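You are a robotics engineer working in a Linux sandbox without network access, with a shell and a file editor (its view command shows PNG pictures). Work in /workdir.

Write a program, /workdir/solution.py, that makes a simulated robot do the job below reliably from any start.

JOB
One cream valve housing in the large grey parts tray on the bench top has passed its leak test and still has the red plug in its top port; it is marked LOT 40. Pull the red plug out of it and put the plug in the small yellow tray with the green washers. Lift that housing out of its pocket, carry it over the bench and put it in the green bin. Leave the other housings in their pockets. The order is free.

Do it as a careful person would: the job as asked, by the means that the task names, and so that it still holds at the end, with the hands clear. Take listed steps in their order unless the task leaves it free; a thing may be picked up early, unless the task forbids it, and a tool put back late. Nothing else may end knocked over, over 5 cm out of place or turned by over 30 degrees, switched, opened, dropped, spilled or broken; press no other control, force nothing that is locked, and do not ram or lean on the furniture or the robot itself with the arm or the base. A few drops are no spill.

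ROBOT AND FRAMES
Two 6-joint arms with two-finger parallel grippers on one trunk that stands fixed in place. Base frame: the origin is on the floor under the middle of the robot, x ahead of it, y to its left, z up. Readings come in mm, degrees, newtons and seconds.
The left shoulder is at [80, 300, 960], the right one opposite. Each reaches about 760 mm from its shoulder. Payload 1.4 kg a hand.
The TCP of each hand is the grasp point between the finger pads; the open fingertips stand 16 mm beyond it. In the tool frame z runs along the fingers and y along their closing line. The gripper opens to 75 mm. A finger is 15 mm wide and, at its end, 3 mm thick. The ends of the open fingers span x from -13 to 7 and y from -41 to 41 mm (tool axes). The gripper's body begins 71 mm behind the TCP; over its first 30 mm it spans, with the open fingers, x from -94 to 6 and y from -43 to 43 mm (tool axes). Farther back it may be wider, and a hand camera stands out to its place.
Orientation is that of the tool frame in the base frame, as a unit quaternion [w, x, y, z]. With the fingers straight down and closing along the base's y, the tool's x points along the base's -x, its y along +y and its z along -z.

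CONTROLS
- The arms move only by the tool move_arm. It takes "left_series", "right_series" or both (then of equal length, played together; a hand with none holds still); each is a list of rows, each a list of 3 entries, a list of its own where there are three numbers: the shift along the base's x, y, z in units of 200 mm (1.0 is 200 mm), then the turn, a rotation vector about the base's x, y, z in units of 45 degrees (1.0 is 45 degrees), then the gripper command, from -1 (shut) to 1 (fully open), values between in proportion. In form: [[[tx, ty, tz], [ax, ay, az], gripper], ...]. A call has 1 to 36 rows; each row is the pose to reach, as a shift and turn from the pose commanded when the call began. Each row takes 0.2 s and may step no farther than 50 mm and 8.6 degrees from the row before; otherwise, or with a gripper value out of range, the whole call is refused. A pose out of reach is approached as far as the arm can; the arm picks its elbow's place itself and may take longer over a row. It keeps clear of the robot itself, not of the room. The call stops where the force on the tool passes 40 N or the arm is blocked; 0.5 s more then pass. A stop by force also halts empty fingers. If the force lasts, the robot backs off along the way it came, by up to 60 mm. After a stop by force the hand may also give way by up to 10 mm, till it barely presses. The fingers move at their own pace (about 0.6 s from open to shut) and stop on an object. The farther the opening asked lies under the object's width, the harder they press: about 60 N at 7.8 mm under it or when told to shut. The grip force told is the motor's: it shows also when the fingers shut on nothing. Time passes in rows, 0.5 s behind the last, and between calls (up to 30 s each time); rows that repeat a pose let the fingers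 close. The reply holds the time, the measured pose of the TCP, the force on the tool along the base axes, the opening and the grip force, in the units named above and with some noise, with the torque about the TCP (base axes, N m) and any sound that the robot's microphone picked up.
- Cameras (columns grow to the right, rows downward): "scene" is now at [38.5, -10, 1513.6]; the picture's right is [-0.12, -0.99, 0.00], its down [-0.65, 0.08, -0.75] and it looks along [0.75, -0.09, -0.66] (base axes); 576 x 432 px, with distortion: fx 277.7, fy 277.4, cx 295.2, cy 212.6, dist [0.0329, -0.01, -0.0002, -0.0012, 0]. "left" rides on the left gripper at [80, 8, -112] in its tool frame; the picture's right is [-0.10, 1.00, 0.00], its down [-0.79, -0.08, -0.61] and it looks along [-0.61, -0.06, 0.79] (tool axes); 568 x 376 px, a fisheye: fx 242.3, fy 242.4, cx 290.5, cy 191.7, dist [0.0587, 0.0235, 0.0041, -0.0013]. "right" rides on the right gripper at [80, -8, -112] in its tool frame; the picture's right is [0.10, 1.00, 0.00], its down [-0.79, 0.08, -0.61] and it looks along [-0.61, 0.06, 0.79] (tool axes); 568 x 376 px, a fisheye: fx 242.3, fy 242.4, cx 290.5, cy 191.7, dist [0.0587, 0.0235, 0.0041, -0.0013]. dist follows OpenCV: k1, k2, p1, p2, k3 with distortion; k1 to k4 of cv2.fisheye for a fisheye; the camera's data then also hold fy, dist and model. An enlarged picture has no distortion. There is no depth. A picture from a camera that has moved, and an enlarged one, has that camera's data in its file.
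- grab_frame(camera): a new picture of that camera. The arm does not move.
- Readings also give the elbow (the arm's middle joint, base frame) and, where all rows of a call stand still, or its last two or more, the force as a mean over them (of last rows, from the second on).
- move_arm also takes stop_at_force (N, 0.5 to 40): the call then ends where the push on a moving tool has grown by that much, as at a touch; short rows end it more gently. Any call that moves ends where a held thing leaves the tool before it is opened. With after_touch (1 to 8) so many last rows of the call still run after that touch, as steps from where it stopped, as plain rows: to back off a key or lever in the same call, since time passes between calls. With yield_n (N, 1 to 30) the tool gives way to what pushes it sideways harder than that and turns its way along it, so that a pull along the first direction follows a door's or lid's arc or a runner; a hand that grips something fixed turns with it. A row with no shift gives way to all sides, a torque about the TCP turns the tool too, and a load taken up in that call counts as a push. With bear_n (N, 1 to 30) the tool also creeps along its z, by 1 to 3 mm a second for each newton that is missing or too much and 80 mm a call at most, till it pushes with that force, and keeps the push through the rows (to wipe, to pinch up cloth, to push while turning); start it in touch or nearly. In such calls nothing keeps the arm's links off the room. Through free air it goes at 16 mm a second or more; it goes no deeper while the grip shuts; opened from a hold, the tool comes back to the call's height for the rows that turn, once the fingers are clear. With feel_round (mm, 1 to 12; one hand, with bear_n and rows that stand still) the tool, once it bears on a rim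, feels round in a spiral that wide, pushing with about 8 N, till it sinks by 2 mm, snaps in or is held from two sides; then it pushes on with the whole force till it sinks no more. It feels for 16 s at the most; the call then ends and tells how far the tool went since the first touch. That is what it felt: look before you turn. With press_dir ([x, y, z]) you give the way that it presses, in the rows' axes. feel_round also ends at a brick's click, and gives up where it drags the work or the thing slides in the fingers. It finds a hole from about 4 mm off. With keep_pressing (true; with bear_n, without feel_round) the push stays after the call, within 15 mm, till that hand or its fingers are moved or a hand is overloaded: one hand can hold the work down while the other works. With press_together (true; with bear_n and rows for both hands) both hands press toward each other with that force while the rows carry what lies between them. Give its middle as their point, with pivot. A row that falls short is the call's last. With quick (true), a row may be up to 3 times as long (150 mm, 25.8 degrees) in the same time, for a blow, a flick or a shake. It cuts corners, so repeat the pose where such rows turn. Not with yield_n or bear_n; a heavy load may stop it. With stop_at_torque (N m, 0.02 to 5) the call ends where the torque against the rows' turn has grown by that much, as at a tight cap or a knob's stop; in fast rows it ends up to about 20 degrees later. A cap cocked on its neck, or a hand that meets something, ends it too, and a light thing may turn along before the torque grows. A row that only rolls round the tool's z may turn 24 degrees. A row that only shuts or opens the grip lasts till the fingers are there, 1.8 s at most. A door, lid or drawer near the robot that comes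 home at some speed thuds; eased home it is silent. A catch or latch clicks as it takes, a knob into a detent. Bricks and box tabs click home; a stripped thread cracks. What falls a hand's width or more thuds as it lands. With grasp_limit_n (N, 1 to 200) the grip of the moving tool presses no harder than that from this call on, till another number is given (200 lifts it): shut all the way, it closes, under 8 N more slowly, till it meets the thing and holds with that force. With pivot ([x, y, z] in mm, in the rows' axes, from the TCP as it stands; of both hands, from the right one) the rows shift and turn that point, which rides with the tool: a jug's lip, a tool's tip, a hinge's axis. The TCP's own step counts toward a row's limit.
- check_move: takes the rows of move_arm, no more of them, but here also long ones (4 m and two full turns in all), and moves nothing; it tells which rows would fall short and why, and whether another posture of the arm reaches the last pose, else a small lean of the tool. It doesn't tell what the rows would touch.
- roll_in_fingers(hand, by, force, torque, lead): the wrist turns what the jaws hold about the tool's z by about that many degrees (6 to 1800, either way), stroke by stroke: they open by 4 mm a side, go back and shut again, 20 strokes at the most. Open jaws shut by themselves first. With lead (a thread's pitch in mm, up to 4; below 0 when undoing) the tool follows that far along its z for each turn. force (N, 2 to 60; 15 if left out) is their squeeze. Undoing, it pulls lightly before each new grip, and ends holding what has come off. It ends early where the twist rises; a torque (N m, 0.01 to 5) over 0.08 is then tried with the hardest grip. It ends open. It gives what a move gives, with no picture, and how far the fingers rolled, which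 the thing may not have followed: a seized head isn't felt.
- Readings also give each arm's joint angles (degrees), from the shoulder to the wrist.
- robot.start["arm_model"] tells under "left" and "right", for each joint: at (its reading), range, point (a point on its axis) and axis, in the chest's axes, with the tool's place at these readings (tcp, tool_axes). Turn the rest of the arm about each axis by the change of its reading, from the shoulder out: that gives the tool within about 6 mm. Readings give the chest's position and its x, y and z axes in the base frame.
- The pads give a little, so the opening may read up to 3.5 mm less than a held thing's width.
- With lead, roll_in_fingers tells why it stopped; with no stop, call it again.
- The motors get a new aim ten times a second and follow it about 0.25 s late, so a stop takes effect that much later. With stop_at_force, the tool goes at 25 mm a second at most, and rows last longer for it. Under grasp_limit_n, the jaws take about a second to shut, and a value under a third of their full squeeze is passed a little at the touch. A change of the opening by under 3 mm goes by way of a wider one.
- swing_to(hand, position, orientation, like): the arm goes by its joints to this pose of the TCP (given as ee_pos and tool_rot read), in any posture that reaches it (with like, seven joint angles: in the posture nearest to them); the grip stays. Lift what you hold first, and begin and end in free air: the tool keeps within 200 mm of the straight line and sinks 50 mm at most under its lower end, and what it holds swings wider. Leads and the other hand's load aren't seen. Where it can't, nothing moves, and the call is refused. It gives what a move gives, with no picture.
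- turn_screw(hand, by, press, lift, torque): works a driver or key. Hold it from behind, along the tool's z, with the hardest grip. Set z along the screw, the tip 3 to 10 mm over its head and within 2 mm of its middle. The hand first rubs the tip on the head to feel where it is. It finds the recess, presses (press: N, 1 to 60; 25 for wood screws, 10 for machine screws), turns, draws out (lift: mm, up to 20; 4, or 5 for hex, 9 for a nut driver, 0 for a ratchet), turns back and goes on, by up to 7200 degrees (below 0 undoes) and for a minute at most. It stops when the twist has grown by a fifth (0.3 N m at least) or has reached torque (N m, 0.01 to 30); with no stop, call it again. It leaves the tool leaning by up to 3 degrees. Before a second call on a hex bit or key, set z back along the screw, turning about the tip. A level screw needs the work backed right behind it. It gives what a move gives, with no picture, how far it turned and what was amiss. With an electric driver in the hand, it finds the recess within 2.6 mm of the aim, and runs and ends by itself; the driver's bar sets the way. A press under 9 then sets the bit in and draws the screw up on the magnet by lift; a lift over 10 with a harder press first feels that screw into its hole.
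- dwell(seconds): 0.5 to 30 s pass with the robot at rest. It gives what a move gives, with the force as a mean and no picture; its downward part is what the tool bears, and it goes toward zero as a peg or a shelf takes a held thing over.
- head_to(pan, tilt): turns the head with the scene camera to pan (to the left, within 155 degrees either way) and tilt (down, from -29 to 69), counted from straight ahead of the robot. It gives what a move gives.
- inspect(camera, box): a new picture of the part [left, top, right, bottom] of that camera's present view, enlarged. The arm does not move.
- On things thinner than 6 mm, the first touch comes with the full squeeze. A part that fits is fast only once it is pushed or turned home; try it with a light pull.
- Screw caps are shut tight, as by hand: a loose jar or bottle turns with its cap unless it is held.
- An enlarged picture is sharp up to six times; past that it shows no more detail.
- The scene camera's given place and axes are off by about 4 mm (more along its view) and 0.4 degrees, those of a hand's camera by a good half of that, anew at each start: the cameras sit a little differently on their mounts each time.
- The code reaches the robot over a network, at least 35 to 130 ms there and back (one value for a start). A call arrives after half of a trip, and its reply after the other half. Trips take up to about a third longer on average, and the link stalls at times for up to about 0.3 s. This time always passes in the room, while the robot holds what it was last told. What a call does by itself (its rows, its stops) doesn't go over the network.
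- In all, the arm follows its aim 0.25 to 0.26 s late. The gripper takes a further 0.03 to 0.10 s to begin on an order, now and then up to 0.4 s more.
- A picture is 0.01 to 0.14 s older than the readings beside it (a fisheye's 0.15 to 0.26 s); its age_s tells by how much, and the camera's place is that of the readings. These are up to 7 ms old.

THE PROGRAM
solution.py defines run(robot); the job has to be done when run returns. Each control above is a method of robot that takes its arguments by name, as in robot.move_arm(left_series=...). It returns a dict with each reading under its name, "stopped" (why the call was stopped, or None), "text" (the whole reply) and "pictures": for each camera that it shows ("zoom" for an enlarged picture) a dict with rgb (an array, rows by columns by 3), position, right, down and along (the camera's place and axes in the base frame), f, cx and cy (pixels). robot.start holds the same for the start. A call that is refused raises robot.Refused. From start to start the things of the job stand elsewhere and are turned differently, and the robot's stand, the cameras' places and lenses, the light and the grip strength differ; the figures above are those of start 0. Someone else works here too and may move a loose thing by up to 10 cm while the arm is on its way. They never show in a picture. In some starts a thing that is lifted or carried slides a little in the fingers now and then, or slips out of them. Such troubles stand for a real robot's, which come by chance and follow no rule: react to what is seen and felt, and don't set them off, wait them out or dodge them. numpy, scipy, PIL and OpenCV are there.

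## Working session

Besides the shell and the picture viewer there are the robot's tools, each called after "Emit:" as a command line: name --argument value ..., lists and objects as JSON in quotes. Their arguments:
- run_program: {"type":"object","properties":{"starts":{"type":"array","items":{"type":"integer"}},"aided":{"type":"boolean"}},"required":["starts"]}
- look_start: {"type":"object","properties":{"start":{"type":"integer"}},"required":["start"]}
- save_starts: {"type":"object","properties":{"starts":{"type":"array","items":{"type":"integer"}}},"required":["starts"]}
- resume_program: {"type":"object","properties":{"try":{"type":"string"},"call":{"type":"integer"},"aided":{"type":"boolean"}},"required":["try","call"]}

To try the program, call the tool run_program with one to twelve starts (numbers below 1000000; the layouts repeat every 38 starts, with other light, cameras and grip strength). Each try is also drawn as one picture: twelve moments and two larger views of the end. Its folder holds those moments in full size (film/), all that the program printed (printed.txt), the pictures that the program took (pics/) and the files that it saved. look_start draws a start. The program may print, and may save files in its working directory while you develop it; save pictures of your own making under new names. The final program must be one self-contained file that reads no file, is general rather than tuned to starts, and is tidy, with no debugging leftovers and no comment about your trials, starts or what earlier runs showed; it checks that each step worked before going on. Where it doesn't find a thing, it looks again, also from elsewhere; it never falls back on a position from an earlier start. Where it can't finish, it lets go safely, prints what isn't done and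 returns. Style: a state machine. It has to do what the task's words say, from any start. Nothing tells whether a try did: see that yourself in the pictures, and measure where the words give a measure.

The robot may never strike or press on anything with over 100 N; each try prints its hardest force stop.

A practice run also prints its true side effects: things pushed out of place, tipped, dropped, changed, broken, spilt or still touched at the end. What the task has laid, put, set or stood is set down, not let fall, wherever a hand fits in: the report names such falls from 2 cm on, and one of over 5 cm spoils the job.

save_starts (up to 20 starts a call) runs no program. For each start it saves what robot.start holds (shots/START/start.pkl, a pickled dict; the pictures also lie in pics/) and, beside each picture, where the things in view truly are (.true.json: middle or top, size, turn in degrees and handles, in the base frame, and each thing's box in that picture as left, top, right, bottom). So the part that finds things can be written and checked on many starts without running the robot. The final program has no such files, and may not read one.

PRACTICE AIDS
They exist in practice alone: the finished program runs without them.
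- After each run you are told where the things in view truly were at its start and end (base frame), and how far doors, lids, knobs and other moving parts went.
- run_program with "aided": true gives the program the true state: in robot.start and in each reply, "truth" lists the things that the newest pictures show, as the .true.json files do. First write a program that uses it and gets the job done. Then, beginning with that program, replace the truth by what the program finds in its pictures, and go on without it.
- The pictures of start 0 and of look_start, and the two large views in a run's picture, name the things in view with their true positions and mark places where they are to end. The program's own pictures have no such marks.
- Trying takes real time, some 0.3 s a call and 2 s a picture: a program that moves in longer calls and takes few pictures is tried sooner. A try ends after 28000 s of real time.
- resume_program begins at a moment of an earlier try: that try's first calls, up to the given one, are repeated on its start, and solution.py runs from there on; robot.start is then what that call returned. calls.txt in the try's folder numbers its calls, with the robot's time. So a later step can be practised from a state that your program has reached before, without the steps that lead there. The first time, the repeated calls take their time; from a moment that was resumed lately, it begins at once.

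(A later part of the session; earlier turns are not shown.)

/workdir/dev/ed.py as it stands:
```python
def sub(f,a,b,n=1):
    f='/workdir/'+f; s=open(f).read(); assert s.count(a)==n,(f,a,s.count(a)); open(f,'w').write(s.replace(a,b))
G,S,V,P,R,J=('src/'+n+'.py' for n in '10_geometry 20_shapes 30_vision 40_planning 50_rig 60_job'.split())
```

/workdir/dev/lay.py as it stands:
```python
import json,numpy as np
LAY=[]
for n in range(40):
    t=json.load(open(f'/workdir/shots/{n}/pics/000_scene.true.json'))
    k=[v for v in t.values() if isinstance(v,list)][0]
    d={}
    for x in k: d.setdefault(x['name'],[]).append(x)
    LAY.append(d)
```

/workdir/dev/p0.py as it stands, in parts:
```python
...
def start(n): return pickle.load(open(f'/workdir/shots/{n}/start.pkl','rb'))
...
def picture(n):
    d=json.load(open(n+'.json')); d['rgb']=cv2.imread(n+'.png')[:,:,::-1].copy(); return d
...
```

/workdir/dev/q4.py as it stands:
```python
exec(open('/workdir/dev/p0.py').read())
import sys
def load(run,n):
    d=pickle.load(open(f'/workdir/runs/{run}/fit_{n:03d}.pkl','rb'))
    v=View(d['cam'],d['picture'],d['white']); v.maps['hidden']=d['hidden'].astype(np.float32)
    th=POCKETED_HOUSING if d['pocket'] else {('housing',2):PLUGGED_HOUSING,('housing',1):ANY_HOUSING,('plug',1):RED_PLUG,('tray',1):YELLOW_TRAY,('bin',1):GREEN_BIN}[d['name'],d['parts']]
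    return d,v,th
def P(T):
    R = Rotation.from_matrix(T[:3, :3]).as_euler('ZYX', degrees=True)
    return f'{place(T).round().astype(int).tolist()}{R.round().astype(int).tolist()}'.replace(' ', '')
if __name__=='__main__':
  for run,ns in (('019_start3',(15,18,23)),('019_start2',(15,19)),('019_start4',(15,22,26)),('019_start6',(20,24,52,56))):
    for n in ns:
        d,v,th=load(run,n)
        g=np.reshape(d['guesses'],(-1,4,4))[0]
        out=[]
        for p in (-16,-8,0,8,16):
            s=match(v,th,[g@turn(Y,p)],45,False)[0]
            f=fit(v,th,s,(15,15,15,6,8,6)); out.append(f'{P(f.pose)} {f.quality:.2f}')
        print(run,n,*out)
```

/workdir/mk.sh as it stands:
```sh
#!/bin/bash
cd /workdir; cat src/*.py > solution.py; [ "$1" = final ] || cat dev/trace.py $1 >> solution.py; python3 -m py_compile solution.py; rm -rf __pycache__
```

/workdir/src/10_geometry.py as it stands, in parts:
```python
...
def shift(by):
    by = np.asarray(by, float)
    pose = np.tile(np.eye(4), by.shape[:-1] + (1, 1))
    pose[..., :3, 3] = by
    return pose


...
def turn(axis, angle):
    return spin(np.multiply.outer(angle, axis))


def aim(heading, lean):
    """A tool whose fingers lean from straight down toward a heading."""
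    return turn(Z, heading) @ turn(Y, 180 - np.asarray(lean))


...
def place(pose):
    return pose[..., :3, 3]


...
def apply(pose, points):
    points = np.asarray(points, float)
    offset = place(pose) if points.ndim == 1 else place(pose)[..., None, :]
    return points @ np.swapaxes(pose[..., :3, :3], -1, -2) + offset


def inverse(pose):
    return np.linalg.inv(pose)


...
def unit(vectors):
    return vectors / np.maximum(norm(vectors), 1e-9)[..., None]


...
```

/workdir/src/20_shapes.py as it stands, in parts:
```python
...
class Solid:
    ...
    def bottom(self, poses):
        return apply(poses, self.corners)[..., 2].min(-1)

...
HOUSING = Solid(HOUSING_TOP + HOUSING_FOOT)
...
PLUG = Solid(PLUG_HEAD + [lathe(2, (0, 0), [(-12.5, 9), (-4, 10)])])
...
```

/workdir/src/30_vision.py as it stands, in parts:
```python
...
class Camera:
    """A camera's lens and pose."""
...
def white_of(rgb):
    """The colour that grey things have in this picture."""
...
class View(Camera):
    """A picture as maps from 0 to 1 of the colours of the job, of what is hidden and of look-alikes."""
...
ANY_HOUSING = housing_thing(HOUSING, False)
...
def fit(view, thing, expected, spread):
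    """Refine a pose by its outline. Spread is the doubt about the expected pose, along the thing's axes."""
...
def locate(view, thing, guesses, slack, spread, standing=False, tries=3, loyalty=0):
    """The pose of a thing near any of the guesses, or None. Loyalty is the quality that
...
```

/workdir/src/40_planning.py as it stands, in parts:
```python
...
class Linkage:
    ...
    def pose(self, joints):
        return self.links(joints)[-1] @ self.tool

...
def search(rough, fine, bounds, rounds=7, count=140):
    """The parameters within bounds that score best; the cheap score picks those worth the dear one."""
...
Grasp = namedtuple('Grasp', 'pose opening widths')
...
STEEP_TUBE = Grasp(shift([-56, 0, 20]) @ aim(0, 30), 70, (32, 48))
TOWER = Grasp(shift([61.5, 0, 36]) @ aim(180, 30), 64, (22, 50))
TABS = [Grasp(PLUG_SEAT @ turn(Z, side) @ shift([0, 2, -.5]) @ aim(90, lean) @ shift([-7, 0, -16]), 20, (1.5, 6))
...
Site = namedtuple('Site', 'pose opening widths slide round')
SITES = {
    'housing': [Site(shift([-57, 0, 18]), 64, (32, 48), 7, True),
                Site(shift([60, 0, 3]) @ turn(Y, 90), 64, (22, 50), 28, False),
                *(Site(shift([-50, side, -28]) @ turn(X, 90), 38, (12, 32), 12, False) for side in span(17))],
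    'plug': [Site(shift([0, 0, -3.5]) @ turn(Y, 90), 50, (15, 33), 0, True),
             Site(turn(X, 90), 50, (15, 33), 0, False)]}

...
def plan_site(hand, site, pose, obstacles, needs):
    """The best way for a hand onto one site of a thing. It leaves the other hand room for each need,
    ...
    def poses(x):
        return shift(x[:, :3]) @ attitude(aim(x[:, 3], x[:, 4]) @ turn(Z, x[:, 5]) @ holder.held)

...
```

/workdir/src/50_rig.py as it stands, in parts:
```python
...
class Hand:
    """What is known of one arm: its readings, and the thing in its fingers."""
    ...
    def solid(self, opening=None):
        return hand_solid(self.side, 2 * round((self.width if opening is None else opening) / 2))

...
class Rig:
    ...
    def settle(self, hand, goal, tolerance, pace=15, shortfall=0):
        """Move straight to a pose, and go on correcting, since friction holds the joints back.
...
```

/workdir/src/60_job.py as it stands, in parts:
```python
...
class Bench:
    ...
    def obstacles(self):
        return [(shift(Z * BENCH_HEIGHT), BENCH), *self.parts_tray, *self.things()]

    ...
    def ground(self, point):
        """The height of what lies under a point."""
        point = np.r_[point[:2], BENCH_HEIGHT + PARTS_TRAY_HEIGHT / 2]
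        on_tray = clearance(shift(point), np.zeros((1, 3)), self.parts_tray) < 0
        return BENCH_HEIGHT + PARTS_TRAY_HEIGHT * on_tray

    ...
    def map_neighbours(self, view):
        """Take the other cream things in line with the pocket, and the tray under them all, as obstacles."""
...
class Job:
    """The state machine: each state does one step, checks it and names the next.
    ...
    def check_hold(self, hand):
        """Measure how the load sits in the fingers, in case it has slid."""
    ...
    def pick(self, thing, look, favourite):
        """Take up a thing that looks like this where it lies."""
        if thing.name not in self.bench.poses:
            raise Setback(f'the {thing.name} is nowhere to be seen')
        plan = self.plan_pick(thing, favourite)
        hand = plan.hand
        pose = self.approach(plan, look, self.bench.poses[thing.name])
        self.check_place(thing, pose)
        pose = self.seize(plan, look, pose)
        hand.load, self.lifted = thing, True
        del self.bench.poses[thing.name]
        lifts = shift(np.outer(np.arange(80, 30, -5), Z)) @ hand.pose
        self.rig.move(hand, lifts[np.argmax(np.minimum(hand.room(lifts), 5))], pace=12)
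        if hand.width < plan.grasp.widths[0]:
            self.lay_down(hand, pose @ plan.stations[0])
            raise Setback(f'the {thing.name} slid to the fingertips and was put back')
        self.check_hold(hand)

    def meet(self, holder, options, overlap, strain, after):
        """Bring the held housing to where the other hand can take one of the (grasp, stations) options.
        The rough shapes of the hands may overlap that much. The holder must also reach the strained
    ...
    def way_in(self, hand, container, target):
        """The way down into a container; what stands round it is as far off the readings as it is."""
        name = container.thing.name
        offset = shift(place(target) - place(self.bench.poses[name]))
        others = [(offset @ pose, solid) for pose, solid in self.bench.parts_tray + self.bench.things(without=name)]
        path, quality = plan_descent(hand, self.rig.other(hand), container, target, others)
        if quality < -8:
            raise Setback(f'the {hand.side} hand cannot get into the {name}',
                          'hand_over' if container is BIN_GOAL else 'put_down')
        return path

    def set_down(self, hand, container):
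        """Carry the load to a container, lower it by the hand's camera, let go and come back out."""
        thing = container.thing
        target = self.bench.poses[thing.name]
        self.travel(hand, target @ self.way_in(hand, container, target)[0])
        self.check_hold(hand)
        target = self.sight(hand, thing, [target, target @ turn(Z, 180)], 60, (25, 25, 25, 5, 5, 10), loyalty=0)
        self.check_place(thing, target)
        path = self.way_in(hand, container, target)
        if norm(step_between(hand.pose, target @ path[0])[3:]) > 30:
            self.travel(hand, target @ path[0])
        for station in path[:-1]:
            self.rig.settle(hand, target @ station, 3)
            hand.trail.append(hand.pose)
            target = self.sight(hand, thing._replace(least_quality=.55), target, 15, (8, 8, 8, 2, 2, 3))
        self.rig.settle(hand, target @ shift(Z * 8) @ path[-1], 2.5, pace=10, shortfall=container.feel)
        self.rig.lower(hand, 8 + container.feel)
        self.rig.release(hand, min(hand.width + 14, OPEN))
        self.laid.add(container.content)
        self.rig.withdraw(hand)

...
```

View /workdir/pics/sheet.png

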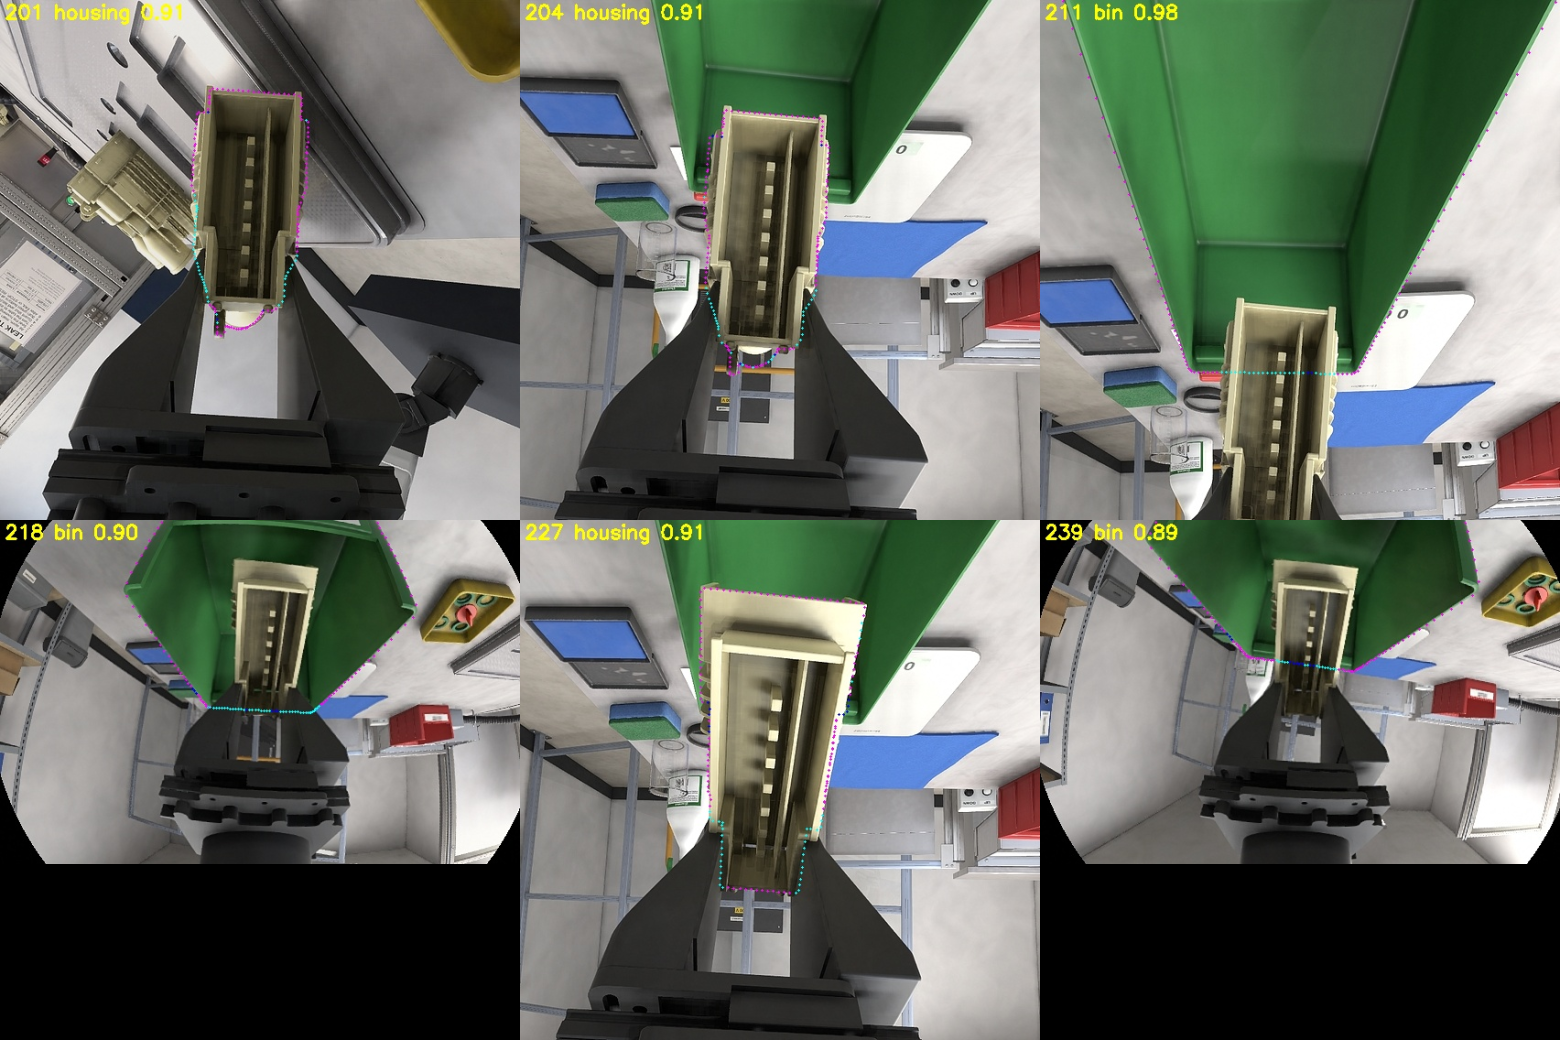

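```bash
cd /workdir && grep -n "PLUG" src/20_shapes.py; sed -n '/^PLUG_SEAT/,/^$/p' src/20_shapes.py; cat dev/p0.py; cat > dev/q18.py <<'E'
# offline: the hold as seen in the last station's picture
__name__='x'
exec(open('/workdir/dev/q4.py').read())
import glob,re
cv2.setNumThreads(1)
for run in sorted(glob.glob('/workdir/runs/03[3-7]*'))[int(sys.argv[1])::2]:
    fs=sorted(glob.glob(run+'/fit_*.pkl')); ds=[pickle.load(open(f,'rb')) for f in fs]; run=run.split('/')[-1]
    for i,d in enumerate(ds[:-4]):
        seq=ds[i+1:i+5]
        if d['cam']=='right' and d['name']=='housing' and all(e['name']=='bin' and e['cam']=='right' for e in seq):
            c0=Camera(d['picture']); _,v,_=load(run,int(fs[i+4][-7:-4]))
            st=pickle.load(open('/workdir/shots/0/start.pkl','rb')); h=Hand('right',st)
            def cam(e):
                c=Camera(e['picture']).pose
                return c
            if 'model' not in seq[-1]['picture'] or 'model' not in d['picture']:
                pass
            # hand motion from the camera's place and the recorded tool turn
            L=open(f'/workdir/runs/{run}/trace.txt').read()
            n=int(fs[i][-7:-4]); m=re.search(rf'^ *{n} .*held right \[(.*?)\]\[(.*?)\]',L,re.M)
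            grip=shift(eval(m[1])); grip[:3,:3]=Rotation.from_euler('ZYX',eval(m[2]),degrees=True).as_matrix()
            if not v.fisheye: print(run,'zoomed'); continue
            hand=v.pose@inverse(h.mount); held=inverse(grip)
            if run<'034': v.maps['hidden']*=1
            G=hand@turn(Y,np.array([0,12,-20,24,-36,36]))@held
            ray=unit(place(G[0])-place(v.pose)); G=np.concatenate([G,shift(np.outer(ANY_HOUSING.depths,ray))@G[0]])
            p=locate(v,ANY_HOUSING._replace(least_quality=.58),G,12,(6,6,6,1,2,1),tries=len(G),loyalty=.005)
            print(run[2:],n,None if p is None else (P(inverse(p)@hand),P(grip),'lift',round(float(HOUSING.bottom(G[0])-HOUSING.bottom(p))),round(float(fit(v,ANY_HOUSING,p,(6,6,6,1,2,1)).quality),2)),re.findall(r'lowered ([\d.]+) of 24',L)[-1:])
E
export OMP_NUM_THREADS=1 OPENBLAS_NUM_THREADS=1; for k in 0 1; do python3 dev/q18.py $k > /tmp/q18_$k & done; wait; sort /tmp/q18_?
```

```text
114:PLUG_SEAT = shift([-5.1, 0, 33])
115:PLUG_HEAD = [lathe(2, (0, 0), [(-4.4, 14.4), (-2.5, 14.4)], 24), box(span(1.5), span(9.8), (-3, 12.5))]
116:PLUG = Solid(PLUG_HEAD + [lathe(2, (0, 0), [(-12.5, 9), (-4, 10)])])
117:SEATED_PLUG = Solid([apply(PLUG_SEAT, piece) for piece in PLUG_HEAD])
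PLUG_SEAT = shift([-5.1, 0, 33])
PLUG_HEAD = [lathe(2, (0, 0), [(-4.4, 14.4), (-2.5, 14.4)], 24), box(span(1.5), span(9.8), (-3, 12.5))]
PLUG = Solid(PLUG_HEAD + [lathe(2, (0, 0), [(-12.5, 9), (-4, 10)])])
SEATED_PLUG = Solid([apply(PLUG_SEAT, piece) for piece in PLUG_HEAD])

import pickle,time,glob
for f in ('10_geometry','20_shapes','30_vision','40_planning'): exec(open(f'/workdir/src/{f}.py').read())
exec(open('/workdir/dev/lay.py').read())
np.set_printoptions(precision=1,suppress=True,linewidth=160)
def start(n): return pickle.load(open(f'/workdir/shots/{n}/start.pkl','rb'))
def arms(s): return {h:Linkage(s['arm_model'][h],s['chest position']) for h in ('left','right')}
def truth(n,name,z=None):
    t=LAY[n][name][0]; return shift(t['centre'][:2]+[z if z is not None else t['centre'][2]])@turn(Z,t['yaw'])
def picture(n):
    d=json.load(open(n+'.json')); d['rgb']=cv2.imread(n+'.png')[:,:,::-1].copy(); return d
def grid(ims,n,path):
    h=max(i.shape[0] for i in ims);w=max(i.shape[1] for i in ims)
    o=np.zeros((h*((len(ims)+n-1)//n),w*n,3),np.uint8)
    for k,i in enumerate(ims): o[k//n*h:k//n*h+i.shape[0],k%n*w:k%n*w+i.shape[1]]=i if i.ndim==3 else i[...,None]
    cv2.imwrite(path,o[:,:,::-1])
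def overlay(rgb,view,thing,pose):
    im=rgb.copy()
    for part in thing.parts:
        P,N,d,w,vis=measure(view,thing,part,pose,2)
        for a,ww,v in zip(view.project(apply(pose,P)),w,vis):
            cv2.circle(im,tuple(int(k) for k in np.clip(np.round(a),-999,9999)),1,(255,0,255) if ww>.3 else (0,255,255) if not v else (0,0,255),-1)
    return im
def paint(v):
    cols=dict(red=(255,0,0),green=(0,255,0),yellow=(255,200,0),cream=(255,255,255),dark=(0,0,120),hidden=(0,80,80))
    return np.clip(sum(v.maps[k][...,None]*np.array(c) for k,c in cols.items()),0,255).astype(np.uint8)Traceback (most recent call last):
  File "/workdir/dev/q18.py", line 12, in <module>
    st=pickle.load(open('/workdir/shots/0/start.pkl','rb')); h=Hand('right',st)
                                                               ^^^^
NameError: name 'Hand' is not defined
Traceback (most recent call last):
  File "/workdir/dev/q18.py", line 12, in <module>
    st=pickle.load(open('/workdir/shots/0/start.pkl','rb')); h=Hand('right',st)
                                                               ^^^^
NameError: name 'Hand' is not defined
```

```bash
cd /workdir && sed -i "s/'30_vision','40_planning')/'30_vision','40_planning','50_rig','60_job')/" dev/p0.py; export OMP_NUM_THREADS=1 OPENBLAS_NUM_THREADS=1; for k in 0 1; do python3 dev/q18.py $k > /tmp/q18_$k & done; wait; sort /tmp/q18_?
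```

```text
033_start1038 zoomed
033_start1040 zoomed
033_start1042 zoomed
033_start1043 zoomed
033_start1045 zoomed
033_start1047 zoomed
033_start1048 zoomed
033_start1049 zoomed
033_start1049 zoomed
034_start1037 zoomed
034_start1042 zoomed
034_start1044 zoomed
034_start1049 zoomed
035_start16 zoomed
036_start16 zoomed
037_start10 zoomed
037_start11 zoomed
037_start14 zoomed
037_start16 zoomed
3_start1039 120 ('[63,3,40][1,29,-179]', '[63,4,38][1,29,-179]', 'lift', 2, 0.85) ['3.0']
3_start1041 130 ('[62,-2,43][0,27,179]', '[59,-1,36][0,31,180]', 'lift', 6, 0.77) ['5.3']
3_start1044 199 ('[63,-1,36][0,50,179]', '[57,-3,39][0,40,179]', 'lift', 11, 0.93) ['12.7']
3_start1046 112 ('[60,1,37][1,28,-180]', '[60,1,35][1,29,180]', 'lift', 2, 0.89) ['2.2']
5_start12 153 ('[65,-2,35][-1,40,179]', '[64,-2,34][-1,40,179]', 'lift', 1, 0.92) ['11.0']
5_start20 140 ('[60,1,41][0,34,179]', '[62,1,42][0,34,179]', 'lift', 0, 0.93) ['6.1']
6_start20 162 ('[62,1,38][0,33,180]', '[65,1,39][0,33,-180]', 'lift', -1, 0.91) ['7.9']
7_start13 204 ('[56,0,29][-3,67,178]', '[64,-1,33][-2,42,179]', 'lift', 32, 0.98) []
7_start13 227 ('[65,0,24][-6,78,176]', '[65,-1,24][-5,78,177]', 'lift', 0, 0.95) []
```

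```bash
cd /workdir && python3 - <<'E'
exec(open('/workdir/dev/ed.py').read())
sub(J,"""        self.rig.settle(hand, target @ shift(Z * 8) @ path[-1], 2.5, pace=10, shortfall=container.feel)
""","""        self.check_hold(hand)
        sag = container.floor - hand.load.solid.bottom(path[-1] @ hand.held)
        self.rig.settle(hand, target @ shift(Z * (sag + 8)) @ path[-1], 2.5, pace=10, shortfall=container.feel)
""")
sub(J,"""        if quality < -8:
""","""        if quality < -3 * self.setbacks['stow_' + container.content]:
""")
sub(P,"TOWER = Grasp(shift([61.5, 0, 36]) @ aim(180, 30), 64, (22, 50))","TOWER = Grasp(shift([63, 0, 39]) @ aim(180, 30), 64, (22, 33.5))")
sub(P,"""             Site(turn(X, 90), 50, (15, 33), 0, False)]}""","""             Site(turn(X, 90), 50, (15, 33), 0, False),
             Site(shift([0, 0, 10]) @ turn(Z, 90), 20, (1.5, 6), 3, False)]}""")
E
cat > dev/q19.py <<'E'
__name__='x'
exec(open('/workdir/dev/q4.py').read())
class Rb:
    start=start(16)
job=Job(Rb)
ds=[pickle.load(open(f,'rb')) for f in sorted(glob.glob('/workdir/runs/037_start16/fit_*.pkl'))]
b=job.bench
b.pocket=[d['pose'] for d in ds if d['pocket'] and d['cam']=='scene'][0]
_,v,_=load('037_start16',11)
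pic=[f for f in sorted(glob.glob('/workdir/runs/037_start16/pics/*scene.png'))][3]
p=picture(pic[:-4]); b.map_neighbours(View('scene',p,white_of(p['rgb'])))
for n in ('tray','bin','plug'): b.poses[n]=[d['pose'] for d in ds if d['name']==n and d['cam']=='scene'][-1]
print(P(b.pocket),apply(b.pocket,b.parts_tray[0][1].corners).min(0),{k:P(x) for k,x in b.poses.items()})
b.poses['plug'][:3,3]=[467,130,915]
job.plugged=False
def rate(pose):
    b.poses['plug']=pose
    return [[round(float(plan_site(h,s,pose,b.obstacles(),[]).quality),1) for s in SITES['plug']] for h in job.rig.hands]
print(rate(b.poses['plug']))
for name,lie in (('side',turn(X,80)),('side2',turn(Z,70)@turn(Y,100)),('up',np.eye(4)),('side3',turn(Z,200)@turn(X,105))):
    for xy in ((430,-20),(500,300),(620,0)):
        pose=shift([*xy,b.ground(np.array(xy))-PLUG.bottom(lie)])@lie; print(name,xy,rate(pose))
E
time python3 dev/q19.py
```

```text
[522,216,968][0,0,0] [403.9 137.8 907. ] {'tray': '[486,68,911][-2,0,0]', 'bin': '[524,-207,903][10,0,0]', 'plug': '[473,132,908][-31,44,17]'}
[[-10.9, -12.4, -14.7], [-12.2, -12.5, -11.6]]
side (430, -20) [[4.2, 4.7, 1.6], [0.7, 4.5, -1.6]]
side (500, 300) [[-6.7, -3.3, 0.4], [-7.9, -16.3, -9.6]]
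side (620, 0) [[-5.1, 0.2, -3.6], [-8.9, -0.4, -8.2]]
side2 (430, -20) [[2.1, 2.5, -6.3], [3.9, 2.9, -6.4]]
side2 (500, 300) [[-4.9, -4.6, -11.1], [-7.8, -20.8, -11.0]]
side2 (620, 0) [[-6.8, -3.3, -7.4], [-10.2, -1.9, -7.7]]
up (430, -20) [[0.1, -19.2, 2.5], [0.6, -19.2, 1.1]]
up (500, 300) [[-8.0, -7.5, 2.4], [-11.2, -7.7, -9.4]]
up (620, 0) [[-1.7, -19.7, -4.6], [-3.8, -19.2, -8.1]]
side3 (430, -20) [[4.9, 1.2, -1.0], [-1.8, 2.1, -2.5]]
side3 (500, 300) [[-5.6, -5.5, -5.6], [-8.6, -14.0, -15.7]]
side3 (620, 0) [[-3.4, -2.8, -3.9], [-8.6, -1.6, -8.2]]
real	0m30.338s
user	0m56.272s
sys	0m0.340s
```

```bash
cd /workdir && ./mk.sh; awk 'length>120' src/*.py
```

```text
(no output)
```

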